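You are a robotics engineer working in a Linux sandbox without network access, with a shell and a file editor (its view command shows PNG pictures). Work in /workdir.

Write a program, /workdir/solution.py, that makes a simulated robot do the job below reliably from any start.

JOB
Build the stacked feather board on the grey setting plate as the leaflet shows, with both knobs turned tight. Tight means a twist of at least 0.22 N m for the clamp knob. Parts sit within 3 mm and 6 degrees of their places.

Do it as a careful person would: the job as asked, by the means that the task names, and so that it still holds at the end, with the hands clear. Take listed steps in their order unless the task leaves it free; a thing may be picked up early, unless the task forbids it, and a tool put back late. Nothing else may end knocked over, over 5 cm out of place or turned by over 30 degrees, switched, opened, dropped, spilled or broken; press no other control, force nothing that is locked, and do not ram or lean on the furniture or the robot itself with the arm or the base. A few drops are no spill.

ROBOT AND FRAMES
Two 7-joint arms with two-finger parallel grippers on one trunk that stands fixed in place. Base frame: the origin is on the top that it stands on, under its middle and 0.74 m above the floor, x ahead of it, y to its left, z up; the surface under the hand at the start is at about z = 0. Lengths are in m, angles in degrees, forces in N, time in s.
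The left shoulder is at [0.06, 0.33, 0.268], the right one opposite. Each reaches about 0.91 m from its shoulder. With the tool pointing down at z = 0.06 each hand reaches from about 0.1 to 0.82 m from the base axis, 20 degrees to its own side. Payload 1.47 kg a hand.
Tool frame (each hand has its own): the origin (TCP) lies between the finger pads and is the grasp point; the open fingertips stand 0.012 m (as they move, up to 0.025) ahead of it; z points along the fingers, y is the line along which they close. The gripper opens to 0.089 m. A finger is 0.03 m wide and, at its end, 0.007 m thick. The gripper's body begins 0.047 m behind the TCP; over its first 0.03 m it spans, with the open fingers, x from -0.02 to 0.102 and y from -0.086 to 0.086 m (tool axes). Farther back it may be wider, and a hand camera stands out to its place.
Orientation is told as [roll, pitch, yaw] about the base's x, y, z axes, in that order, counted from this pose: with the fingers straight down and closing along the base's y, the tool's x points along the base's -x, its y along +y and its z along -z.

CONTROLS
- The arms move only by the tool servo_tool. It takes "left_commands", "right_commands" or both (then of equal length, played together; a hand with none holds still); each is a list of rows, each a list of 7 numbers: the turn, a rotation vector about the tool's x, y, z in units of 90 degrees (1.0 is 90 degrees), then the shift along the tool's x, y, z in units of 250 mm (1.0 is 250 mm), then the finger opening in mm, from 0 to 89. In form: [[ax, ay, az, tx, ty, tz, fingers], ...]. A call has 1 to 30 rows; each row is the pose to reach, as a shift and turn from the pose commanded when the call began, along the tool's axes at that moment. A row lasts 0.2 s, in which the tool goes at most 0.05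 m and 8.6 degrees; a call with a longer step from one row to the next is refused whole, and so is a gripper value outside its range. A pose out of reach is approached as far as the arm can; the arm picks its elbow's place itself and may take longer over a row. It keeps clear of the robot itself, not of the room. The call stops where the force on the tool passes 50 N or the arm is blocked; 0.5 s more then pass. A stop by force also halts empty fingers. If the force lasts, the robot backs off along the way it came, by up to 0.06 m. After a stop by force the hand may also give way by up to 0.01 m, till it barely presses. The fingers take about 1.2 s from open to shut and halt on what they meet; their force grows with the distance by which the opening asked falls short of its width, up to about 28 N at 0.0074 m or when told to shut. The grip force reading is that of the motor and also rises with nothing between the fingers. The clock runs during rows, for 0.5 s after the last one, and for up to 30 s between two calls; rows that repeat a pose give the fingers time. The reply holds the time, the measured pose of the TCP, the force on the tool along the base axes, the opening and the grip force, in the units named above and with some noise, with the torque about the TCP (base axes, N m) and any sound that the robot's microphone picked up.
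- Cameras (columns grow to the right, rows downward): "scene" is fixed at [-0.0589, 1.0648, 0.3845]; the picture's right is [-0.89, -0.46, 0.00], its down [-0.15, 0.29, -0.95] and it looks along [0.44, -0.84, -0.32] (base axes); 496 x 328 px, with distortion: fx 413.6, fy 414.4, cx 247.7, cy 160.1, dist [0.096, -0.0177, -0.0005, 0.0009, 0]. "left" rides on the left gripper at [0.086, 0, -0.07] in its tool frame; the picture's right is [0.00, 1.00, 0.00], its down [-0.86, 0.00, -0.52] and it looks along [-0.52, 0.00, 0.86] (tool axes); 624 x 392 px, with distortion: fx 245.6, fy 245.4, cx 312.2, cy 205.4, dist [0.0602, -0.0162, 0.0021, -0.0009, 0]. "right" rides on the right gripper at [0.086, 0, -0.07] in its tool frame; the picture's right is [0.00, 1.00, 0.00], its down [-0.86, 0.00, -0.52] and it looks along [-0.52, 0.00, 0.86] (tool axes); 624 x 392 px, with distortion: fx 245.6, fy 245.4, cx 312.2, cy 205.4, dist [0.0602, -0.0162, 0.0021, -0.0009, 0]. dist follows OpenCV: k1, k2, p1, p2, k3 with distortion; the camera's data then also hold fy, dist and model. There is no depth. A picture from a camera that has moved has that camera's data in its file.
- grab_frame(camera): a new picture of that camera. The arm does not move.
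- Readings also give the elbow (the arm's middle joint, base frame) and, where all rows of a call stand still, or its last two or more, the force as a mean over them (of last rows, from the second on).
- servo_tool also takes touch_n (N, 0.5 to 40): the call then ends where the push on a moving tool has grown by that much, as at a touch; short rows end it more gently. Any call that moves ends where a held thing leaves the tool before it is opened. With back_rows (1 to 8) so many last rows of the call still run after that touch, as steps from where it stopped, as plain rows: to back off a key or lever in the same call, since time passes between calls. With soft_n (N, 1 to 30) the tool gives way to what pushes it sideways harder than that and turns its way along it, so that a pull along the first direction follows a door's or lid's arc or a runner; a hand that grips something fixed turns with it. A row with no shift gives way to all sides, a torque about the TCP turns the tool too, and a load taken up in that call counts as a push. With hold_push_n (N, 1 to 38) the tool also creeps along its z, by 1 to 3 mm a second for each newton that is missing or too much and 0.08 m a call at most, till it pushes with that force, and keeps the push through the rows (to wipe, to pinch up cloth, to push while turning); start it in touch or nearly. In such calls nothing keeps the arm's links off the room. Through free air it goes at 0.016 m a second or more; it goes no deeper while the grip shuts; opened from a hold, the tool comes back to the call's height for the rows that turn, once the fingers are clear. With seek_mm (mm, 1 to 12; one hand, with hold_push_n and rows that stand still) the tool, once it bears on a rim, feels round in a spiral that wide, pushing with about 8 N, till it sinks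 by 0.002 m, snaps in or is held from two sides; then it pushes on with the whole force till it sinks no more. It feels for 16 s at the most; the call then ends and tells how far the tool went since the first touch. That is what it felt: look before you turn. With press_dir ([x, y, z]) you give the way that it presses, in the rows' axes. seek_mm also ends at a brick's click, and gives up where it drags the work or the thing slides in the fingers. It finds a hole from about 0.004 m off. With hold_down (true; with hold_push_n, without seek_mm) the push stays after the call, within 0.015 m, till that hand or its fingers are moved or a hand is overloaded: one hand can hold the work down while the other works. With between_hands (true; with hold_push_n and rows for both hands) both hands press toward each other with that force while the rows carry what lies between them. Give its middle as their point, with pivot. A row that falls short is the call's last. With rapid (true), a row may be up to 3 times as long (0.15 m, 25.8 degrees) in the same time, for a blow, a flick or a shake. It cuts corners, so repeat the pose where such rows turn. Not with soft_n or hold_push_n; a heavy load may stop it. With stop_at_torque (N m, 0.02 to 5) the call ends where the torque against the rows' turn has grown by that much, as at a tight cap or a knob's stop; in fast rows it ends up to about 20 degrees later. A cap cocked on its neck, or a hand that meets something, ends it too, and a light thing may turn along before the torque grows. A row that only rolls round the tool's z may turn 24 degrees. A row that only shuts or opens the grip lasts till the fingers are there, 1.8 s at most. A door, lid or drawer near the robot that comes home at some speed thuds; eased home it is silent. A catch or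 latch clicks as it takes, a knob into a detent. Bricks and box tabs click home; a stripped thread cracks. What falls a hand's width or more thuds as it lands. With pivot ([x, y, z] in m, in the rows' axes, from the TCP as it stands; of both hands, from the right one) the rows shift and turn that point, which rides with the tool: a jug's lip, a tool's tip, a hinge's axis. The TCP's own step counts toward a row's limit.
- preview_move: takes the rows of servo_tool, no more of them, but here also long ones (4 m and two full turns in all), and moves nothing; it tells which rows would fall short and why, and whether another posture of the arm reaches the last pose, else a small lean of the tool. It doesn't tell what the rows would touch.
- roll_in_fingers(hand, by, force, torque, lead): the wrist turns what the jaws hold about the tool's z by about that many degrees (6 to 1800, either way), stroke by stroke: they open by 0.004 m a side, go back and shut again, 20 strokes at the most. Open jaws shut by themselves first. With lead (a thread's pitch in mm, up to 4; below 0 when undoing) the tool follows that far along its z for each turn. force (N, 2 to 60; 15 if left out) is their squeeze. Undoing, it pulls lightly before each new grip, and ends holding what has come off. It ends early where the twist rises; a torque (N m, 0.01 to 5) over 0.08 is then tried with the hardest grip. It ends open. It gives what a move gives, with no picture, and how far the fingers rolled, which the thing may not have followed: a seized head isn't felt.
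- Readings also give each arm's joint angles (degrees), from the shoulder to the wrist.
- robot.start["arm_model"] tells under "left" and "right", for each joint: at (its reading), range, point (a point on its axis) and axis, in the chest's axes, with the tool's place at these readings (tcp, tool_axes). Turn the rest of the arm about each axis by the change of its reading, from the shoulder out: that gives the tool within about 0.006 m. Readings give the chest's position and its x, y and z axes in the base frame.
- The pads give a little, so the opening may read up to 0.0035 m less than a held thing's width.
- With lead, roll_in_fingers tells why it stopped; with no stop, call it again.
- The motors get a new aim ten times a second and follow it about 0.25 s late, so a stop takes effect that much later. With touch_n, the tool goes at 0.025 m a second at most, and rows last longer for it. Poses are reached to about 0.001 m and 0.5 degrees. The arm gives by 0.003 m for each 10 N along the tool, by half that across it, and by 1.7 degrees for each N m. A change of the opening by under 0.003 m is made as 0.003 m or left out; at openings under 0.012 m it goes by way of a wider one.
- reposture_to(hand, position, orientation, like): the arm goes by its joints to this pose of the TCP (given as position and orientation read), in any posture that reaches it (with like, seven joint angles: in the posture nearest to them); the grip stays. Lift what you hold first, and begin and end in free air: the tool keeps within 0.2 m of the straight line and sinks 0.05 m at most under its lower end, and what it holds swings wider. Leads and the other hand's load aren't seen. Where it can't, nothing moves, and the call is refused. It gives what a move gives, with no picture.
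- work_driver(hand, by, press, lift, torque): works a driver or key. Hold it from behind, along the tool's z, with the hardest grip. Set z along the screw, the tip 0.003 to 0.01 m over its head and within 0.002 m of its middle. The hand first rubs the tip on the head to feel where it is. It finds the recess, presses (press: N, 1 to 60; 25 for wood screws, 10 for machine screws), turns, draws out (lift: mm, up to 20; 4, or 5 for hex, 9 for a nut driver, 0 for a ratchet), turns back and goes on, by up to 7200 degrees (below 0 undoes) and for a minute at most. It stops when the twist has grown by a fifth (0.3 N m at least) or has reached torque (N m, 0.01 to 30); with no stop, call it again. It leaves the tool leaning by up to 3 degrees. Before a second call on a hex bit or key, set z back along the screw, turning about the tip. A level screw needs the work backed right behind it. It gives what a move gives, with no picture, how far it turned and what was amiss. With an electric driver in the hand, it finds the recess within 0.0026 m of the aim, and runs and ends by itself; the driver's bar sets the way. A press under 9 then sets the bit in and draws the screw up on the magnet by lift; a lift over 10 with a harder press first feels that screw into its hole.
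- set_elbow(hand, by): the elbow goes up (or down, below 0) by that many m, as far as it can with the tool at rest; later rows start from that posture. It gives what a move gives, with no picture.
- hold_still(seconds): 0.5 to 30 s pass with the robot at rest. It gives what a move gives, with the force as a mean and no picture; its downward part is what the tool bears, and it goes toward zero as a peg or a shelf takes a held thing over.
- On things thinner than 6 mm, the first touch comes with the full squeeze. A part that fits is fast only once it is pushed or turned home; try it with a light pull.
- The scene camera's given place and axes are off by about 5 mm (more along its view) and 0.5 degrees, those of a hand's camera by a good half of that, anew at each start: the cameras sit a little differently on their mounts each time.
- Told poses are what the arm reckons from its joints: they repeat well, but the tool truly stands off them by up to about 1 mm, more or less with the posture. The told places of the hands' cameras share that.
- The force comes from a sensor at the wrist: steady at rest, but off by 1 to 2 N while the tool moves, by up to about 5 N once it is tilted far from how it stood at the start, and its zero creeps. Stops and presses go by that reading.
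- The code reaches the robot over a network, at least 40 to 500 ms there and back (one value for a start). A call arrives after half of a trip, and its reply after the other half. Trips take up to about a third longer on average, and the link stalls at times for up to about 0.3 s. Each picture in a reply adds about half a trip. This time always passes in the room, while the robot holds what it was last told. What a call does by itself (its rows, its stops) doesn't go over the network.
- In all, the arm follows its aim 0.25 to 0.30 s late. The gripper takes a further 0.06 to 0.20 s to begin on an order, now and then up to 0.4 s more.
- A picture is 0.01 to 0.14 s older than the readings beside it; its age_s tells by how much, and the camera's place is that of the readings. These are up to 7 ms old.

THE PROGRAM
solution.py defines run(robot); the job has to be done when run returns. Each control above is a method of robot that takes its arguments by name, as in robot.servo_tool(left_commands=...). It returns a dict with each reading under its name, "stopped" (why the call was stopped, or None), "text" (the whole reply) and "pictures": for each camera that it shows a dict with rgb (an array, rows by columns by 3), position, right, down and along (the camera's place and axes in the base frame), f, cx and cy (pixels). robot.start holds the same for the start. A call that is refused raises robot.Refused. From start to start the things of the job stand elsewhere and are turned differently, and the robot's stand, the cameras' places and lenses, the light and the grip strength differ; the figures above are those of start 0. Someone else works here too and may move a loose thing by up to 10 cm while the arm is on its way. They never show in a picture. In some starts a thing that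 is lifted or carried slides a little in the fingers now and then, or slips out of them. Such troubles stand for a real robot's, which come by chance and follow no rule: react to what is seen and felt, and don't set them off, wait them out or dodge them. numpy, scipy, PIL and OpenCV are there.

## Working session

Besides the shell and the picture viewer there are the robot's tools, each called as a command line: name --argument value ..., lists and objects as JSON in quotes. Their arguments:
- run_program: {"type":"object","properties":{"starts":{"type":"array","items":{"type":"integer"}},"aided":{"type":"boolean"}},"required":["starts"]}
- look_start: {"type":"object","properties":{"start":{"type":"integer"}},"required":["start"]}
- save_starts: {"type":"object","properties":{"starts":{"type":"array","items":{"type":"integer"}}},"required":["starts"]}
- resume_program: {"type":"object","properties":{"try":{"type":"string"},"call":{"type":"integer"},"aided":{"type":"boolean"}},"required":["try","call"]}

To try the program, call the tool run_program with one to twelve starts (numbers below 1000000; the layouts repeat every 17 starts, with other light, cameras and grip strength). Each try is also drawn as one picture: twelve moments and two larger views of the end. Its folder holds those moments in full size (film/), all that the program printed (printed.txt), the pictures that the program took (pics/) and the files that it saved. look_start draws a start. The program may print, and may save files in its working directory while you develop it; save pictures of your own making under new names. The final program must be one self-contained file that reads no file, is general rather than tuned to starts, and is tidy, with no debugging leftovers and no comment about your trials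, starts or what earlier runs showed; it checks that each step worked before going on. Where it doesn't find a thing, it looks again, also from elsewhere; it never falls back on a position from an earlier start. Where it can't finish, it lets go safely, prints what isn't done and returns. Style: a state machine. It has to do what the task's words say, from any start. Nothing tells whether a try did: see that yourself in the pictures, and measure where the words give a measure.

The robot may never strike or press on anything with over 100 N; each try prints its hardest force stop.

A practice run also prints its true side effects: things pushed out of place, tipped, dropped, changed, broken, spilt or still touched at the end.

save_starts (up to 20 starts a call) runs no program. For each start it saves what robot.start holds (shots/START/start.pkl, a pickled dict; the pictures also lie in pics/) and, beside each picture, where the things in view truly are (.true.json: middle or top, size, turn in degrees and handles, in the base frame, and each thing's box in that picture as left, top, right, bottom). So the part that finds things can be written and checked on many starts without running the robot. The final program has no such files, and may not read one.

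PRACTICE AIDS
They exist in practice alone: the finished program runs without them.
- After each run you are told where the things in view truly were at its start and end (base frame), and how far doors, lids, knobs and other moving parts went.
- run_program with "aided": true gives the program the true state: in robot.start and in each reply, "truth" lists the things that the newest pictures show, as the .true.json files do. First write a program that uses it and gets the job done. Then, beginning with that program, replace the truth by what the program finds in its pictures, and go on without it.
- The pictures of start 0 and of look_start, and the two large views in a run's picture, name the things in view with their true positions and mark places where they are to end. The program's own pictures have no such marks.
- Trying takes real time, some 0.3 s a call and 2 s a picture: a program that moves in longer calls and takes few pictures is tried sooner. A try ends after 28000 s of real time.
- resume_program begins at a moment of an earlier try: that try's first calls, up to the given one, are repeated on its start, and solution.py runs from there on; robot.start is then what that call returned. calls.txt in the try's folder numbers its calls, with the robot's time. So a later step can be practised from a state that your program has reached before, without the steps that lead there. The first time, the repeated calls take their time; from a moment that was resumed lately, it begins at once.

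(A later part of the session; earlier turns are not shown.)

View /workdir/v/a.png

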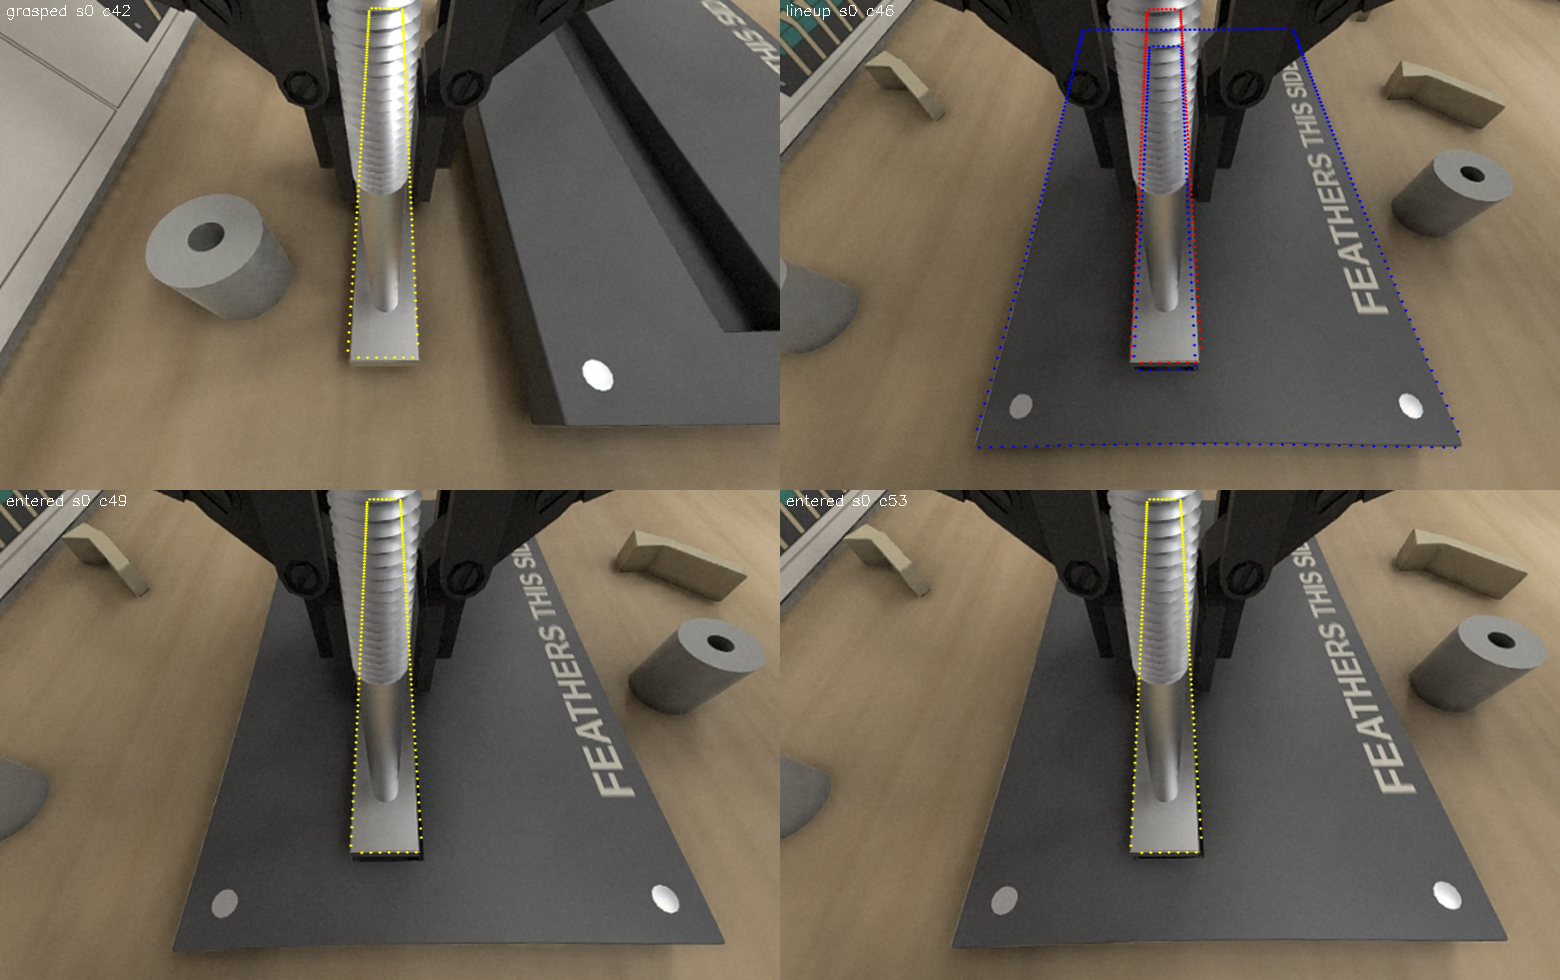

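```bash
cd /workdir && wc -l src/*.py && cat src/a_geometry.py src/b_parts.py
```

```text
  102 src/a_geometry.py
   69 src/b_parts.py
  243 src/c_vision.py
  200 src/d_arm.py
  140 src/e_bench.py
  108 src/f_plan.py
  281 src/g_job.py
 1143 total
import collections
import copy
import functools
import itertools

import cv2
import numpy as np
from scipy import ndimage
from scipy.spatial.transform import Rotation

MM = 0.001
UP = np.array([0.0, 0.0, 1.0])
DOWN = np.diag([-1.0, 1.0, -1.0, 1.0])


# ------------------------------------------------------------------ frames (4 x 4 matrices)

def pose(position=(0, 0, 0), turn=(0, 0, 0)):
    """The frame at a position, turned by a rotation vector in degrees."""
    T = np.eye(4)
    T[:3, :3] = cv2.Rodrigues(np.radians(np.array(turn, float)))[0]
    T[:3, 3] = position
    return T


def flat(x, y, z=0.0, yaw=0.0):
    return pose((x, y, z), (0, 0, yaw))


def raised(T, height):
    return flat(0, 0, height) @ T


def inv(T):
    return np.linalg.inv(T)


def apply(T, points):
    return np.asarray(points, float) @ T[:3, :3].T + T[:3, 3]


def turn_of(T):
    return Rotation.from_matrix(T[:3, :3]).as_rotvec(degrees=True)


def yaw_of(T):
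    return np.degrees(np.arctan2(T[1, 0], T[0, 0]))


def tilt_of(T):
    return np.degrees(np.arccos(min(1.0, abs(T[2, 2]))))


def wrap(angle, period=360.0):
    return (angle + period / 2) % period - period / 2


def norm(v):
    return np.linalg.norm(v, axis=-1)


def apart(A, B):
    """The level distance between two frames."""
    return norm(A[:2, 3] - B[:2, 3])


# ------------------------------------------------------------------ outlines (in mm)

def oblong(width, depth, radius=0.0, x=0.0, y=0.0):
    """The corners of a rectangle with rounded corners, counterclockwise."""
    points = []
    for k, (sx, sy) in enumerate(((1, 1), (-1, 1), (-1, -1), (1, -1))):
        for a in np.radians(90 * k + np.linspace(0, 90, 6 if radius else 1)):
            points.append((x + sx * (width / 2 - radius) + radius * np.cos(a),
                           y + sy * (depth / 2 - radius) + radius * np.sin(a)))
    return np.array(points)


def circle(radius, x=0.0, y=0.0):
    a = np.radians(np.arange(0, 360, 7.5))
    return np.column_stack([x + radius * np.cos(a), y + radius * np.sin(a)])


def lift(outline, z):
    """An outline in mm as points in m at the height z (mm)."""
    return np.column_stack([outline, np.full(len(outline), z)]) * MM


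def rim(outline, z, step, hole=False):
    """Samples along the edge of a level face: rows of position and direction out of the face."""
    a, b = outline, np.roll(outline, -1, axis=0)
    length = norm(b - a)
    end = np.cumsum(length)
    at = np.arange(step / 2, end[-1], step)
    i = np.searchsorted(end, at)
    along = (b - a)[i] / length[i, None]
    points = b[i] - along * (end[i] - at)[:, None]
    outward = np.column_stack([along[:, 1], -along[:, 0], np.zeros(len(i))]) * (-1 if hole else 1)
    directions = (b - a) / np.maximum(length, 1e-9)[:, None]
    corners = a[(directions * np.roll(directions, 1, axis=0)).sum(1) < 0.7]
    clear = np.all(norm(points[:, None] - corners[None]) > 1.2, axis=1)
    return np.hstack([lift(points, z), outward])[clear]


# ------------------------------------------------------------------ the parts
# A part's frame lies in its underside. Seen from the feathers' side, x runs to the right and y away.

class Shape:
    """A part as its top face: outline and holes in mm, with the bulk that the hands must avoid."""

    def __init__(self, name, outline, height, holes=(), period=360, grain=1.5, bulk=(), yaws=None):
        self.name, self.outline, self.holes = name, np.array(outline, float), list(holes)
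        self.height, self.period, self.grain = height * MM, period, grain * MM
        self.edges = np.vstack([rim(self.outline, height, grain * 0.8)]
                               + [rim(hole, height, grain * 0.8, True) for hole in holes])
        self.radius = norm(self.outline).max() * MM
        self.bulk = list(bulk)
        self.yaws = yaws or range(0, max(period, 1), 4 if self.radius > 0.05 else 8)


def block(x, y, z, width, depth, height, yaw=0.0, rounding=0.0):
    """A box given in mm by its middle and size: its frame, half sizes and the rounding around it."""
    return flat(x * MM, y * MM, z * MM, yaw), np.array([width, depth, height]) * MM / 2, rounding * MM


STUD_X = (-78.0, 78.0)
STUD_TOP = 89 * MM
POCKET_X = (-56.0, -24.0, 8.0, 40.0, 72.0)
GROOVE = flat(0, 15 * MM, 9 * MM)
BLADE = flat(-9.8 * MM, -19 * MM, 0, -30)

PLATE = Shape("plate", oblong(230, 139), 18, [oblong(191.4, 20.2, 0, 0, 15)], 360, 4,
              [block(0, 0, 9, 230, 139, 18)], range(-178, 0, 4))
LEAFLET = Shape("leaflet", oblong(420, 60, 0, 0, 30), 0, (), 360, 5,
                [(pose((0, 0.078, 0.133), (60, 0, 0)), np.array([0.21, 0.155, 0.0]), 0.008),
                 block(0, 135, 45, 420, 115, 90, 0, 8)], range(-120, -58, 2))
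BAR = Shape("mitre bar", oblong(190, 19), 9, (), 180, 3,
            [block(0, 0, 4.5, 190, 19, 9)] + [block(x, 0, 45, 0, 0, 82, 0, 4) for x in STUD_X])
BODY = Shape("body", np.vstack([oblong(190, 97, 10)[:12], oblong(190, 97, 3)[12:18],
                                [(x + dx, y) for x in POCKET_X
                                 for dx, y in ((-5.2, -48.5), (-8.7, -35.2), (8.7, -35.2), (5.2, -48.5))],
                                oblong(190, 97, 3)[18:]]), 19,
             [oblong(104, 42, 8, 0, 5.5)] + [oblong(8.9, 21, 4.4, x) for x in STUD_X], 360, 2.5,
             [block(0, 37.5, 9.5, 190, 22, 19), block(0, -32, 9.5, 190, 33, 19),
              block(-73.5, 0, 9.5, 43, 97, 19), block(73.5, 0, 9.5, 43, 97, 19)])
FEATHER = Shape("feather", [(8, 13), (-8, 13), (-4.5, 0), (-4.5, -2), (-24.1, -36), (-15.1, -36),
                            (4.5, -2), (4.5, 0)], 16, (), 360, 1.2,
                [block(0, 6, 8, 14, 14, 16), block(-9.8, -19, 8, 8, 42, 16, -30)])
SPACER = Shape("spacer", circle(14), 28, [circle(4.35)], 0, 1.2, [block(0, 0, 14, 0, 0, 0, 0, 17)])
_LOBES = np.radians(np.arange(0, 360, 4))
KNOB = Shape("knob", (19.5 + 2.4 * np.cos(5 * _LOBES))[:, None]
             * np.column_stack([np.cos(_LOBES), np.sin(_LOBES)]), 25, [circle(6.2)], 72, 1.2,
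             [block(0, 0, 14, 16, 16, 0, 0, 13)])
NEEDED = {BAR: 1, BODY: 2, FEATHER: 10, SPACER: 2, KNOB: 2}


# ------------------------------------------------------------------ the hand

def tip_reach(opening):
    """How far the fingertips stand ahead of the TCP at an opening in mm."""
    return np.sqrt(0.055 ** 2 - (opening * MM / 2 - 0.009) ** 2) - 0.030


def finger_boxes(opening):
    """Corners of boxes around the fingers and their links in the tool's frame."""
    half, tip = opening * MM / 2, tip_reach(opening)
    return [np.array(list(itertools.product((-0.0165, 0.0165), (side * (half + inner), side * (half + outer)),
                                            (tip - low, tip - high))))
            for side in (1, -1)
            for inner, outer, low, high in ((-0.001, 0.008, -0.001, 0.04), (0.0, 0.015, 0.011, 0.04),
                                            (-0.002, 0.024, 0.036, 0.06), (0.0, 0.05, 0.055, 0.085))]
```

```bash
cd /workdir && cat src/c_vision.py
```

```text
# ------------------------------------------------------------------ pictures

def camera_frame(picture):
    T = np.eye(4)
    axes = np.column_stack([picture["right"], picture["down"], picture["along"]])
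    T[:3, :3] = Rotation.from_matrix(axes).as_matrix()
    T[:3, 3] = picture["position"]
    return T


class View:
    """A picture of a hand's camera, with the tool's pose and a mask of what is hidden in it."""

    def __init__(self, picture, tool, mount, opening):
        self.rgb = picture["rgb"].astype(np.float32)
        self.focal = np.array([picture["f"], picture["fy"]])
        self.centre = np.array([picture["cx"], picture["cy"]])
        self.dist = picture["dist"]
        self.tool, self.mount = tool, mount
        self.hidden = np.ones(self.rgb.shape[:2], np.uint8)
        self.hidden[3:-3, 3:-3] = 0
        self.hide([apply(tool, box) for box in finger_boxes(opening)], 3)

    @property
    def camera(self):
        return self.tool @ self.mount

    def tint(self):
        return against_wood(self.rgb)

    def pixels(self, points):
        """Where points given in the camera's frame show; those far outside the view go off the picture."""
        depth = np.maximum(points[..., 2], 0.003)
        x, y = np.clip(points[..., 0] / depth, -1.9, 1.9), np.clip(points[..., 1] / depth, -1.5, 1.5)
        k1, k2, p1, p2, k3 = self.dist
        r2 = x * x + y * y
        k = 1 + r2 * (k1 + r2 * (k2 + r2 * k3))
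        return np.stack([x * k + 2 * p1 * x * y + p2 * (r2 + 2 * x * x),
                         y * k + 2 * p2 * x * y + p1 * (r2 + 2 * y * y)], -1) * self.focal + self.centre

    def project(self, points):
        return self.pixels(apply(inv(self.camera), points))

    def colours(self, pixels):
        grid = pixels.astype(np.float32)
        return np.maximum(cv2.remap(self.rgb, grid[..., 0], grid[..., 1], cv2.INTER_CUBIC), 0)

    def shows(self, pixels):
        rows, columns = self.hidden.shape
        return self.hidden[np.clip(pixels[..., 1].round(), 0, rows - 1).astype(int),
                           np.clip(pixels[..., 0].round(), 0, columns - 1).astype(int)] == 0

    def hide(self, solids, margin):
        """Masks what lies behind convex solids, each given by its corners."""
        for corners in solids:
            hull = cv2.convexHull(self.project(corners).round().astype(np.int32))
            cv2.fillConvexPoly(self.hidden, hull, 1)
            cv2.polylines(self.hidden, [hull], True, 1, 2 * margin)

    def without(self, solids, margin=3):
        view = copy.copy(self)
        view.hidden = self.hidden.copy()
        view.hide(solids, margin)
        return view


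# ------------------------------------------------------------------ fitting edges

def trace_edges(view, in_camera, edges, reach):
    """Searches across each edge sample for the place where the face's colour ends.

    Returns the pixels found, the search directions, which samples are in sight and which were found."""
    points = apply(in_camera, edges[:, :3])
    outward = edges[:, 3:] @ in_camera[:3, :3].T
    at = view.pixels(points)
    along = view.pixels(points + 1e-4 * np.cross(in_camera[:3, 2], outward)) - at
    along /= np.maximum(norm(along), 1e-9)[:, None]
    across = np.column_stack([along[:, 1], -along[:, 0]])
    across *= np.sign(((view.pixels(points + 1e-4 * outward) - at) * across).sum(1))[:, None]
    seen = view.shows(at - reach * across) & view.shows(at + reach * across)
    if seen.sum() < 5:
        return at, across, seen, np.zeros_like(seen)
    steps = np.arange(-reach - 3, reach + 3.1, 0.5)
    line = at[:, None] + across[:, None] * steps[:, None]
    profile = sum(view.colours(line + k * along[:, None]) for k in (-1, 0, 1)) / 3
    change = norm(profile[:, 7:-3] - profile[:, 3:-7])
    inner, steps = np.log(profile[:, :-10] + 8), steps[5:-5]
    face = np.median(inner[seen, max(0, len(steps) // 2 - 3)], axis=0)
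    merit = np.sqrt(change) * np.exp(-0.5 * (norm(inner - face) / 0.45) ** 2 - 0.5 * (steps / reach) ** 2)
    row, i = np.arange(len(at)), merit[:, 1:-1].argmax(1) + 1
    for _ in range(3):
        i = np.clip(i + (change[row, i + 1] > change[row, i]) - (change[row, i - 1] > change[row, i]),
                    1, len(steps) - 2)
    before, peak, after = change[row, i - 1], change[row, i], change[row, i + 1]
    offset = steps[i] + 0.25 * np.clip((before - after) / np.minimum(before - 2 * peak + after, -1e-6), -2, 2)
    return at + across * offset[:, None], across, seen, seen & (peak > 9) & (np.abs(offset) < reach)


def align(sightings, place, count, reaches):
    """Finds the `count` unknowns, each of unit spread, that lay edge models on their pictures.

    sightings are pairs of a view and edges; place(x) gives for each the model's frame in the camera's.
    Returns the unknowns, the share of the edge in sight and the share of that which matches."""
    x = np.zeros(count)
    for reach in reaches:
        traced = [trace_edges(view, T, edges, reach) for (view, edges), T in zip(sightings, place(x))]

        def misfit(y):
            return np.concatenate([((view.pixels(apply(T, edges[found, :3])) - at[found]) * across[found]).sum(1)
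                                   for (view, edges), T, (at, across, _, found)
                                   in zip(sightings, place(y), traced)])

        for _ in range(3):
            error = misfit(x)
            slope = np.column_stack([(misfit(x + 0.01 * e) - error) / 0.01 for e in np.eye(count)])
            weight = 1 / (1 + (error / (0.2 * reach)) ** 2) ** 1.5 / 0.6 ** 2
            x = x - np.linalg.solve(slope.T @ (slope * weight[:, None]) + np.eye(count),
                                    slope.T @ (weight * error) + x)
    seen = np.concatenate([t[2] for t in traced])
    return x, seen.mean(), (np.abs(misfit(x)) < 0.7).sum() / max(seen.sum(), 8)


Fit = collections.namedtuple("Fit", "pose seen match")


def fit(sightings, guess, spread, reaches=(5, 3, 2, 1.5)):
    """Refines a pose; spread says how far it may be off along (mm) and about (degrees) its own axes."""
    spread = np.array(spread, float)
    free = np.flatnonzero(spread)
    to_cameras = [inv(view.camera) for view, _ in sightings]

    def moved(x):
        change = np.zeros(6)
        change[free] = x * spread[free]
        return guess @ pose(change[:3] * MM, change[3:])

    x, seen, match = align(sightings, lambda y: [T @ moved(y) for T in to_cameras], len(free), reaches)
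    return Fit(moved(x), seen, match)


def facing(view, T, edges):
    """Which edge samples of a part at T lie on a side that is turned toward the camera."""
    return ((apply(inv(T), view.camera[:3, 3]) - edges[:, :3]) * edges[:, 3:]).sum(1) > 0


# ------------------------------------------------------------------ finding parts on the table

def between(value, low, high, soft):
    return np.clip(np.minimum(value - low, high - value) / soft + 0.5, 0, 1)


def colour_range(*bounds):
    """A test of how well tints lie within bounds, each given as low, high and softness."""
    return lambda *tint: np.prod([between(value, *bound) for value, bound in zip(tint, bounds)], axis=0)


WOOD = colour_range((-0.7, 0.3, 0.01), (-0.06, 0.06, 0.01), (-0.09, 0.09, 0.01))
PAPER = colour_range((-0.25, 2, 0.01), (0.06, 0.3, 0.01), (0.1, 0.45, 0.01))
GREY = colour_range((-1.2, -0.1, 0.2), (0.03, 0.4, 0.05), (0.13, 0.5, 0.08))
BLACK = colour_range((-5, -0.8, 0.3), (-0.1, 0.4, 0.1))
LOOKS = {  # a part's colour, and the least stencil score and edge match at which it counts as found
    PLATE: (GREY, 0.75, 0.5),
    BAR: (colour_range((-0.4, 0.8, 0.15), (0.03, 0.3, 0.05), (0.13, 0.45, 0.08)), 0.6, 0.6),
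    BODY: (colour_range((-5, 5, 1), (0.42, 3, 0.2), (0.0, 0.45, 0.1)), 0.33, 0.55),
    FEATHER: (colour_range((0.08, 0.9, 0.14), (0.04, 0.2, 0.05), (0.0, 0.18, 0.05)), 0.33, 0.86),
    SPACER: (colour_range((-0.15, 0.8, 0.2), (0.06, 0.3, 0.05), (0.16, 0.45, 0.08)), 0.33, 0.75),
    KNOB: (lambda *tint: np.maximum(BLACK(*tint), GREY(*tint)), 0.33, 0.55),
}


def tints(rgb):
    """Lightness, green over red and blue over green, as logarithms."""
    log = np.log(rgb + 4)
    return np.stack([log.mean(-1), log[..., 1] - log[..., 0], log[..., 2] - log[..., 1]], -1)


def against_wood(rgb):
    """The picture's tints less those of the bare table near each pixel."""
    tint = tints(cv2.GaussianBlur(rgb, (0, 0), 0.6))
    small = cv2.resize(tint, None, fx=0.25, fy=0.25, interpolation=cv2.INTER_AREA)
    warmth = -small[..., 1] - small[..., 2]
    lit = (small[..., 0] > 3.9) & (warmth < 0.85)
    usual = np.median(small[lit & (warmth >= np.percentile(warmth[lit], 93) - 0.1)], axis=0)
    bare = ((np.abs(small[..., 1] - usual[1]) < 0.065) & (np.abs(small[..., 2] - usual[2]) < 0.08)
            & (small[..., 0] > usual[0] - 0.7)).astype(np.float32)
    total, weight = 1e-5 * usual, 1e-5
    for width, share in ((7, 1), (25, 0.03)):
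        total = total + share * cv2.GaussianBlur(small * bare[..., None], (0, 0), width)
        weight = weight + share * cv2.GaussianBlur(bare, (0, 0), width)[..., None]
    return tint - cv2.resize((total / weight).astype(np.float32), tint.shape[1::-1])


def plan_view(view, image, cells):
    """The image's values at a grid of places, and which of them are in sight."""
    pixels = view.project(cells).astype(np.float32)
    return cv2.remap(image.astype(np.float32), pixels[..., 0], pixels[..., 1], cv2.INTER_LINEAR), view.shows(pixels)


def grid(low, high, height, grain):
    xs, ys = (np.arange(a, b, grain) for a, b in zip(low, high))
    return np.stack(np.meshgrid(xs, ys, [height]), -1)[:, :, 0]


@functools.lru_cache(None)
def stencil(shape, yaw):
    """Weights that reward the part's colour on its top face and punish it just outside."""
    size = int(shape.radius / shape.grain) + 5
    face = np.zeros((2 * size + 1,) * 2, np.uint8)
    for k, outline in enumerate([shape.outline] + (shape.holes if shape is not PLATE else [])):
        corners = apply(flat(0, 0, 0, yaw), lift(outline, 0))[:, :2] / shape.grain + size
        cv2.fillPoly(face, [(corners * 16).round().astype(np.int32)], int(k == 0), shift=4)
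    ring = cv2.dilate(face, np.ones((3, 3), np.uint8), iterations=3) - face
    return (face / face.sum() - ring / ring.sum()).astype(np.float32)


def best_places(image, cells, shape, least):
    """Where the shape's stencil suits a plan view: pairs of pose and score, the best first."""
    best, best_yaw = np.zeros_like(image), np.zeros_like(image)
    for yaw in shape.yaws:
        score = cv2.filter2D(image, -1, stencil(shape, yaw), borderType=cv2.BORDER_CONSTANT)
        best_yaw[score > best] = yaw
        best = np.maximum(best, score)
    peaks = np.argwhere((best > least) & (best == ndimage.maximum_filter(best, int(shape.radius / shape.grain))))
    return [(flat(*cells[row, column, :2], 0, best_yaw[row, column]), best[row, column])
            for row, column in sorted(peaks, key=lambda cell: -best[tuple(cell)])[:20]]


def detect(view, shape, middle, span):
    """The upright parts of one shape on the table within `span` of `middle`: pairs of pose and match."""
    colour, least_score, least_match = LOOKS[shape]
    cells = grid(middle - span - shape.radius, middle + span + shape.radius, shape.height, shape.grain)
    image, visible = plan_view(view, colour(*np.moveaxis(view.tint, -1, 0)), cells)
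    spread, found = (3, 3, 0, 0, 0, 5 if shape.period else 0), []
    for guess, _ in best_places(image * visible, cells, shape, least_score):
        guesses = [guess] + [guess @ flat(0, y * MM, 0, 180) for y in (-6, 3) if shape is BODY]
        result = max((fit([(view, shape.edges)], T, spread, (5, 3, 2, 1.5)) for T in guesses), key=lambda f: f.match)
        if result.seen > 0.85 and result.match > least_match and all(
                apart(result.pose, T) > 0.6 * shape.radius for T, _ in found):
            found.append((result.pose, result.match))
    return found
```

```bash
cd /workdir && cat src/d_arm.py
```

```text
# ------------------------------------------------------------------ keeping clear
# Things in the room are rounded boxes (see block); what moves is rows of balls: x, y, z, radius.

class Solids:
    def __init__(self, boxes):
        frames = np.array([inv(T) for T, _, _ in boxes])
        self.turns, self.shifts = frames[:, :3, :3], frames[:, :3, 3:]
        self.halves = np.array([half for _, half, _ in boxes])[..., None]
        self.roundings = np.array([rounding for _, _, rounding in boxes])[:, None]

    def gaps(self, balls):
        outside = np.maximum(np.abs(self.turns @ balls[:, :3].T + self.shifts) - self.halves, 0)
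        return (np.sqrt((outside ** 2).sum(1)) - self.roundings).min(0) - balls[:, 3]

    def gap(self, balls):
        return self.gaps(balls).min()


def carried(T, balls):
    return np.column_stack([apply(T, balls[:, :3]), balls[:, 3]])


@functools.lru_cache(None)
def hand_balls(opening):
    """The hand in the tool's frame at an opening in mm."""
    half, tip = opening / 2, tip_reach(opening) / MM
    balls = [(0, 0, -140, 42), (94, 0, -86, 20), (72, 0, -98, 14), (50, 0, -108, 14), (-45, 0, -105, 20)]
    for side in (1, -1):
        balls += [(x, side * (half + 3.5), tip - z, 3.5) for x in (-11.5, -6, 0, 6, 11.5) for z in (3.5, 9)]
        balls += [(x, side * (half + 6.5), tip - z, 6.5) for x in (-8.5, 0, 8.5) for z in (18.5, 28, 38)]
        balls += [(0, side * (half + 18), tip - 52, 18), (0, side * (36 + half * 0.7), -52, 19),
                  (0, side * 24, -77, 32), (0, side * 22, -110, 38)]
    return np.array(balls) * MM


# ------------------------------------------------------------------ the arms

class Fault(Exception):
    """Something did not go as planned; the state machine decides what follows."""


class Chain:
    """An arm's kinematics."""

    MARGIN = np.array([10, 8, 10, 3, 10, 8, 7])

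    def __init__(self, start, hand):
        model, chest = start["arm_model"][hand], np.array(start["chest position"])
        self.rest, self.limits = np.array(model["at"]), np.array(model["range"])
        self.points = np.array(model["point"]) + chest
        self.axes = np.array(model["axis"]) / norm(model["axis"])[:, None]
        self.tool = pose(model["tcp"] + chest,
                         Rotation.from_matrix(np.transpose(model["tool_axes"])).as_rotvec(degrees=True))
        self.base = self.points[0, :2]

    def forward(self, joints):
        """The tool's frame, and a point on each joint's axis and its direction."""
        T, points, axes = np.eye(4), [], []
        for point, axis, angle in zip(self.points, self.axes, joints - self.rest):
            points.append(T[:3, :3] @ point + T[:3, 3])
            axes.append(T[:3, :3] @ axis)
            step = pose(turn=axis * angle)
            step[:3, 3] = point - step[:3, :3] @ point
            T = T @ step
        return T @ self.tool, np.array(points), np.array(axes)

    def follow(self, joints, goal, swing=None):
        """The nearest joint angles that reach the goal; swing tilts the elbow's axis by so many degrees."""
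        for _ in range(30):
            T, points, axes = self.forward(joints)
            error = np.r_[goal[:3, 3] - T[:3, 3], 0.3 * np.radians(turn_of(goal @ inv(T)))]
            slope = np.vstack([np.cross(axes, T[:3, 3] - points).T, 0.3 * axes.T])
            if swing is not None:
                error = np.r_[error, 0.2 * (np.sin(np.radians(swing)) - axes[3, 2])]
                slope = np.vstack([slope, 0.2 * np.cross(axes, axes[3])[:, 2] * (np.arange(7) < 3)])
            if norm(error) < 3e-4:
                return joints
            step = np.degrees(slope.T @ np.linalg.solve(slope @ slope.T + 2e-4 * np.eye(len(error)), error))
            joints = joints + step * min(1, 20 / np.abs(step).max())
        return None

    def posture(self, goal, swing):
        """Joint angles for the goal with the elbow up, or None."""
        wrist = apply(goal, (0, 0, -0.2))[:2] - self.base
        far = norm(wrist)
        if not 0.13 < far < 0.73:
            return None
        joints = np.array([np.degrees(np.arctan2(wrist[1], wrist[0])) * self.axes[0, 2],
                           130 * (far - 0.35), 0, 205 - 190 * far, 0, 45, 0])
        T, _, axes = self.forward(joints)
        joints[6] = np.degrees(np.arctan2(np.cross(T[:3, 0], goal[:3, 0]) @ axes[6], T[:3, 0] @ goal[:3, 0]))
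        joints = self.follow(joints, goal, swing)
        if joints is not None:
            joints[::2] = wrap(joints[::2])
        return joints if self.allows(joints) else None

    def allows(self, joints):
        return joints is not None and np.all((joints > self.limits[:, 0] + self.MARGIN)
                                             & (joints < self.limits[:, 1] - self.MARGIN))

    def balls(self, joints):
        """The tool's frame, and the links from the shoulder to the wrist as balls."""
        T, points, axes = self.forward(joints)
        forearm = axes[4] * (axes[4] @ (points[4] - points[3]))
        middles = [*np.linspace(points[1], points[2], 5), points[3],
                   *np.linspace(points[4] - forearm, points[4], 5), apply(T, (0, 0, -0.21))]
        return T, np.column_stack([middles, [0.07] * 6 + [0.055] * 6])

    def column(self):
        """The arm's foot, with its flange."""
        x, y = self.base / MM
        return [block(x, y, 135, 0, 0, 270, 0, 52), block(x, y, 4, 0, 0, 0, 0, 30)] + [
            block(x, y, 4, 110, 44, 0, yaw, 5) for yaw in (0, 45, 90, 135)]


class Arm:
    """One arm: its latest readings, the pose it was told to take, and its ways of moving."""

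    def __init__(self, robot, hand):
        self.robot, self.hand = robot, hand
        self.chain = Chain(robot.start, hand)
        self.read(robot.start)
        self.aim, self.opening = self.pose, 89.0
        self.told_mount = inv(self.pose) @ camera_frame(robot.start["pictures"][hand])
        self.mount = self.told_mount.copy()

    def read(self, reply):
        def value(name):
            return np.array(reply[f"{self.hand}_{name}"], float)

        turn = Rotation.from_euler("xyz", value("orientation"), degrees=True).as_rotvec(degrees=True)
        self.pose = pose(value("position"), turn) @ DOWN
        self.joints, self.gap, self.moment = value("joint angles"), value("opening") / MM, value("moment")
        self.force = value("mean force" if f"{self.hand}_mean force" in reply else "ft_force")
        self.stopped, self.text = reply["stopped"], reply.get("text", "")

    def view_of(self, picture):
        tool = camera_frame(picture) @ inv(self.told_mount)
        tool[:3, 3] = self.pose[:3, 3]
        return View(picture, tool, self.mount, self.gap)

    def look(self):
        return self.view_of(self.robot.grab_frame(camera=self.hand)["pictures"][self.hand])

    def rows(self, poses):
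        steps = [inv(self.aim) @ T for T in poses]
        return {self.hand + "_commands": [np.r_[turn_of(step) / 90, step[:3, 3] / 0.25, self.opening].tolist()
                                          for step in steps]}

    def servo(self, poses, **options):
        self.read(self.robot.servo_tool(**self.rows(poses), **options))
        self.aim = self.pose if self.stopped else poses[-1]

    def line(self, goal, step):
        change = inv(self.aim) @ goal
        shift, turn = change[:3, 3], turn_of(change)
        count = int(np.ceil(max(norm(shift) / step, norm(turn) / 7, 1)))
        return [self.aim @ pose(shift * k / count, turn * k / count) for k in range(1, count + 1)]

    def glide(self, goal, step=0.02):
        """Goes straight to the goal through free air."""
        poses = self.line(goal, step)
        for first in range(0, len(poses), 30):
            self.servo(poses[first:first + 30])
            if self.stopped or apart(self.pose, self.aim) > 0.005:
                raise Fault(f"the {self.hand} hand did not get there ({self.stopped})")

    def feel(self, goal, force, step=0.004):
        """Goes straight toward the goal till it meets something; says whether it did."""
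        poses, start = self.line(goal, step), self.aim
        self.servo(poses, touch_n=force)
        if self.stopped and "touch" in self.stopped:
            self.aim = raised(start, self.pose[2, 3] - start[2, 3])
        return bool(self.stopped)

    def settle(self, goal, tolerance):
        """Comes down to the goal from a little above, again and again, till the readings agree with it."""
        for attempt in range(8):
            aim = goal if attempt == 0 else pose(0.5 * (goal[:3, 3] - self.pose[:3, 3])) @ self.aim
            self.servo([raised(aim, height * MM) for height in (5, 5, 3.3, 1.6, 0)])
            print("      settle", (self.pose[:3, 3] - goal[:3, 3]) / MM, turn_of(self.pose @ inv(goal)))  #dbg
            if apart(self.pose, goal) < tolerance:
                break

    def can_glide(self, goal):
        return "fall short" not in self.robot.preview_move(**self.rows(self.line(goal, 0.03)))["text"]

    def set_fingers(self, opening):
        self.opening = float(opening)
        self.servo([self.aim] * 2)

    def reposture(self, joints, goal):
        angles = Rotation.from_matrix((goal @ DOWN)[:3, :3]).as_euler("xyz", degrees=True)
        self.read(self.robot.reposture_to(hand=self.hand, position=goal[:3, 3].tolist(),
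                                          orientation=angles.tolist(), like=joints.tolist()))
        self.aim = self.pose if self.stopped else goal
        if self.stopped:
            raise Fault(f"the {self.hand} arm was stopped ({self.stopped})")
```

```bash
cd /workdir && cat src/e_bench.py src/f_plan.py
```

```text
# ------------------------------------------------------------------ the bench

class Part:
    def __init__(self, shape, T):
        self.shape, self.pose = shape, T

    def boxes(self):
        return [(self.pose @ T, half, rounding) for T, half, rounding in self.shape.bulk]


def corners_of(box):
    T, half, rounding = box
    return apply(T, np.array(list(itertools.product((-1, 1), repeat=3))) * (half + rounding))


def ahead_of(view):
    """The middle of the patch of table that a view shows best."""
    camera = view.camera
    return camera[:2, 3] + 0.8 * camera[2, 3] * camera[:2, 2]


def find_plate(views):
    found = [pair for view in views for pair in detect(view, PLATE, ahead_of(view), 0.3)]
    return max(found, key=lambda pair: pair[1])[0] if found else None


def plate_edges(view, T):
    """The plate's edges that stand out from this side: its far rim and the groove."""
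    outer, groove = rim(PLATE.outline, 18, 3), rim(PLATE.holes[0], 18, 3, True)
    return np.vstack([outer[~facing(view, T, outer)], groove])


def calibrate(views, plate):
    """A camera's place on its hand and the plate's pose, from views of the plate all round."""
    def unknowns(x):
        return (views[0].mount @ pose(x[:3] * [3, 3, 5] * MM, x[3:6] * 0.4),
                plate @ flat(x[6] * 4 * MM, x[7] * 4 * MM, 0, x[8]))

    def place(x):
        mount, T = unknowns(x)
        return [inv(view.tool @ mount) @ T for view in views]

    x, _, match = align([(view, plate_edges(view, plate)) for view in views], place, 9, (12, 8, 5, 3, 2, 1.5))
    return *unknowns(x), match


class Bench:
    """What is known of the bench: bare table, things to keep clear of, and the loose parts."""

    def __init__(self, views, plate):
        self.plate = Part(PLATE, plate)
        self.cells = grid((0, -0.9), (0.85, 1.1), 0, LEAFLET.grain)
        seen, wood, paper = np.zeros((3, *self.cells.shape[:2]), np.float32)
        for view in views:
            near = norm(self.cells - view.camera[:3, 3]) < 0.6
            for total, colour in ((wood, WOOD), (paper, PAPER)):
                value, visible = plan_view(view, colour(*np.moveaxis(view.tint, -1, 0)), self.cells)
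                total += value * (visible & near)
            seen += visible & near
        patches = ndimage.label(ndimage.binary_opening(wood > 0.7, iterations=2))[0]
        self.bare = np.isin(patches, np.flatnonzero(np.bincount(patches.ravel()) > 1500)) & (patches > 0)
        self.fixtures, self.loose, self.built = self.plate.boxes(), [], []
        self.add_wall_and_leaflets(np.where(self.bare, 0, np.where(paper > 0.5, 1, 0.8)).astype(np.float32))
        self.gather(views, (BAR, BODY))
        self.add_foreign_things((seen > 0) & (wood < 0.7), paper > 0.5)
        self.gather(views, (FEATHER, SPACER, KNOB))

    def add_wall_and_leaflets(self, paper):
        rear = self.cells[0, self.bare.sum(0) > 8, 0].max()
        self.fixtures.append(block(rear / MM + 500, 0, 0, 1000, 4000, 2000))
        for T, _ in best_places(paper, self.cells, LEAFLET, 0.25):
            if self.plate.pose[0, 3] + 0.1 < T[0, 3] < rear - 0.1:
                self.fixtures += Part(LEAFLET, T).boxes()

    def add_foreign_things(self, covered, paper):
        """Whatever else covers a long patch of the table is taken for a tall thing of another job."""
        table = np.zeros(covered.shape, np.uint8)
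        cv2.fillConvexPoly(table, cv2.convexHull(np.argwhere(self.bare)[:, ::-1].astype(np.int32)), 1)
        covered &= ndimage.binary_erosion(table, iterations=3) & (self.cells[..., 0] > 0.14)
        known = Solids(self.fixtures + [box for part in self.loose for box in part.boxes()])
        covered[covered] = known.gaps(np.column_stack([self.cells[covered], np.zeros(covered.sum())])) > 0.025
        blobs, count = ndimage.label(ndimage.binary_opening(covered, iterations=2))
        for label in range(1, count + 1):
            places = self.cells[blobs == label][:, :2] / MM
            if np.ptp(places, axis=0).max() > 90:
                height = 270 if paper[blobs == label].mean() > 0.3 else 130
                self.fixtures += [block(*(band.min(0) + band.max(0)) / 2, 0, *np.ptp(band, axis=0), 2 * height, 0, 8)
                                  for band in np.array_split(places, 3)]

    def is_open(self, T):
        """Whether a loose part could lie here: on the table, and not within something else."""
        return T[0, 3] > 0.03 and Solids(self.fixtures).gap(np.array([[*T[:2, 3], 0.01, 0]])) > 0.008

    def gather(self, views, shapes):
        """Takes, for each shape, the finds that the views agree on most."""
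        for shape in shapes:
            finds = [pair for view in views for pair in detect(view, shape, ahead_of(view), 0.3)
                     if self.is_open(pair[0])]
            for _ in range(NEEDED[shape]):
                if finds:
                    best = max(finds, key=lambda pair: pair[1] + sum(
                        match for T, match in finds if apart(T, pair[0]) < 0.008
                        and abs(wrap(yaw_of(T) - yaw_of(pair[0]), shape.period or 1)) < 10))[0]
                    self.loose.append(Part(shape, best))
                    finds = [pair for pair in finds if apart(pair[0], best) > shape.radius * 0.8]

    def boxes(self, but=None):
        return self.fixtures + [box for part in self.loose + self.built if part is not but for box in part.boxes()]

    def refit(self, view, part, spread, edges=None, also=(), reaches=(5, 3, 2, 1.5)):
        """Fits a part where it is thought to be, leaving out the edges that other parts hide."""
        level = part.pose[2, 3] + part.shape.height - 0.002
        others = [corners_of(box) for other in [*self.loose, *self.built, *also] for box in other.boxes()
                  if other is not part or box[2] > 0 and part.shape is BAR]
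        view = view.without([corners for corners in others if corners[:, 2].max() > level], 1)
        return fit([(view, part.shape.edges if edges is None else edges)], part.pose, spread, reaches)

    def update(self, view, middle):
        """Brings the loose parts near `middle` up to date; returns those that the view shows."""
        shown = []
        for part in [part for part in self.loose if norm(part.pose[:2, 3] - middle) < 0.13]:
            result = self.refit(view, part, (3, 3, 0, 0, 0, 4 if part.shape.period else 0), reaches=(7, 5, 3, 2, 1.5))
            print("   see", part.shape.name, part.pose[:2, 3], "d %.1f seen %.2f match %.2f" % (apart(result.pose, part.pose) / MM, result.seen, result.match)) if norm(part.pose[:2, 3] - middle) < 0.01 or result.match < 0.7 and result.seen > 0.5 else 0  #dbg
            if result.seen > 0.5 and result.match > LOOKS[part.shape][2] - 0.08:
                part.pose = result.pose
                shown.append(part)
            elif result.seen > 0.85 and result.match < 0.45:
                self.loose.remove(part)
        for shape in NEEDED:
            if sum(part.shape is shape for part in shown + self.built) < NEEDED[shape]:
                for T, _ in detect(view, shape, middle, 0.13):
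                    if self.is_open(T) and all(apart(T, part.pose) > 0.012 for part in shown):
                        self.loose = [part for part in self.loose if part in shown or part.shape is not shape
                                      or apart(T, part.pose) > shape.radius]
                        shown.append(Part(shape, T))
                        self.loose.append(shown[-1])
                        print("   new", shape.name, T[:2, 3])  #dbg
        return shown


# ------------------------------------------------------------------ ways to hold the parts

Grasp = collections.namedtuple("Grasp", "frame width opening cost")
HOVER = 0.17


def grasp(x, y, z, yaw, width, lean, cost=0.0):
    """The fingertips at x, y, z (mm) of a part, the tool leaning about the line along which they close."""
    tip = flat(x * MM, y * MM, (z + 15 * abs(np.sin(np.radians(lean)))) * MM, yaw) @ DOWN @ pose(turn=(0, lean, 0))
    return Grasp(tip @ pose((0, 0, -tip_reach(width))), width, width + 16, cost + abs(lean) / 10)


def knob_grasps(leans):
    """One jaw lies on a lobe and the other across two."""
    return [grasp(1.8 * np.cos(np.radians(lobe)), 1.8 * np.sin(np.radians(lobe)), 9, lobe + side, 40, lean)
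            for lobe in range(0, 360, 72) for side in (90, 270) for lean in leans]


def rail_grasps(xs, leans):
    return [grasp(x, y, 5.5, yaw, width, lean, cost + abs(x) / 20) for y, width, cost in ((-32, 33, 0), (37.5, 22, 0.3))
            for yaw in (0, 180) for x in xs for lean in leans]


LEANS = (0, 15, -15, 28, -28, 40, -40)
FITTING_GRASPS = {  # holds in which a part can be fitted
    BAR: [grasp(-25, 0, 4, 0, 19, 0), grasp(25, 0, 4, 180, 19, 0)],
    BODY: rail_grasps((0, -15, 15), (0,)),
    FEATHER: [grasp(-12.25, -23.2, 4, 240, 7.8, 0), grasp(-13.25, -24.9, 2, 240, 7.8, -12, 2)],
    SPACER: [grasp(0, 0, 10, yaw, 28, 0) for yaw in range(0, 360, 30)],
    KNOB: knob_grasps((0,)),
}
SHIFTING_GRASPS = {  # holds in which a part can be put elsewhere on the table
    BAR: [grasp(side * 25, 0, 2, 90 + side * 90, 19, lean) for side in (1, -1) for lean in (0, 12)],
    BODY: rail_grasps((0, -25, 25), LEANS[:5]),
    FEATHER: [grasp(x, y, 2.5, yaw + turn, width, lean, cost)
              for x, y, yaw, width, cost in ((-12.25, -23.2, 240, 7.8, 0), (-10, -11.5, -12, 51, 1.5))
              for turn in (0, 180) for lean in LEANS],
    SPACER: [grasp(0, 0, 6, yaw, 28, lean) for yaw in range(0, 360, 30) for lean in LEANS],
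    KNOB: knob_grasps(LEANS),
}


def load_balls(shape, in_hand):
    """A held part as balls in the tool's frame."""
    corners = np.array(list(itertools.product((-1, 0, 1), (-1, 1), (-1, 1))))
    return np.vstack([np.column_stack([apply(in_hand @ T, corners * half), np.full(len(corners), rounding + 0.008)])
                      for T, half, rounding in shape.bulk])


# ------------------------------------------------------------------ planning moves

Reach = collections.namedtuple("Reach", "goal hover joints gap")


class Planner:
    """Finds postures and routes for one arm among given boxes."""

    def __init__(self, chain, boxes):
        self.chain, self.room, self.room_and_foot = chain, Solids(boxes), Solids(boxes + chain.column())

    def hand_gap(self, T, balls):
        balls = carried(T, balls)
        above_table = (balls[:, 2] - balls[:, 3])[balls[:, 3] > 0.01].min()
        return min(self.room_and_foot.gap(balls), above_table)

    def links_clear(self, joints):
        return self.chain.allows(joints) and self.room.gap(self.chain.balls(joints)[1]) > 0.005

    def stance(self, goal, above=()):
        """Joint angles at the last of the poses `above`, from which the tool can go through them to the goal."""
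        for swing in (0, 15, -15, 30, -30, 45, -45):
            joints = self.chain.posture(goal, swing)
            for T in above:
                joints = self.chain.follow(joints, T) if self.links_clear(joints) else None
            if self.links_clear(joints):
                return joints
        return None

    def reach(self, goal, opening, least=0.003):
        """A straight way down to the goal with the fingers at this opening, or None."""
        height = max(HOVER - goal[2, 3], 0.06)
        gap = min(self.hand_gap(raised(goal, share * height), hand_balls(opening))
                  for share in (0, 0.05, 0.1, 0.2, 0.35, 0.5, 0.75, 1))
        above = [raised(goal, share * height) for share in (0.25, 0.5, 0.75, 1)]
        joints = self.stance(goal, above) if gap > least else None
        return None if joints is None else Reach(goal, above[-1], joints, gap)

    def route(self, start, end, balls):
        """The joint angles to stop at on a clear way from start to end, or None."""
        def drawn_in(joints):
            T = self.chain.forward(joints)[0]
            out = T[:2, 3] - self.chain.base
            return self.chain.follow(joints, flat(*self.chain.base + out * 0.34 / norm(out), 0.27,
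                                                  yaw_of(T @ DOWN)) @ DOWN, 0)

        def gap(joints):
            T, links = self.chain.balls(joints)
            return min(self.hand_gap(T, balls), self.room.gap(links))

        least = min(0.02, gap(start), gap(end)) - 0.004
        for via in ([], [(start + end) / 2], [start], [end], [start, end]):
            stops = [start, *map(drawn_in, via), end]
            if all(map(self.chain.allows, stops[1:-1])) and all(
                    gap(joints) > least for a, b in zip(stops, stops[1:]) for joints in np.linspace(a, b, 20)):
                return stops[1:]
        return None
```

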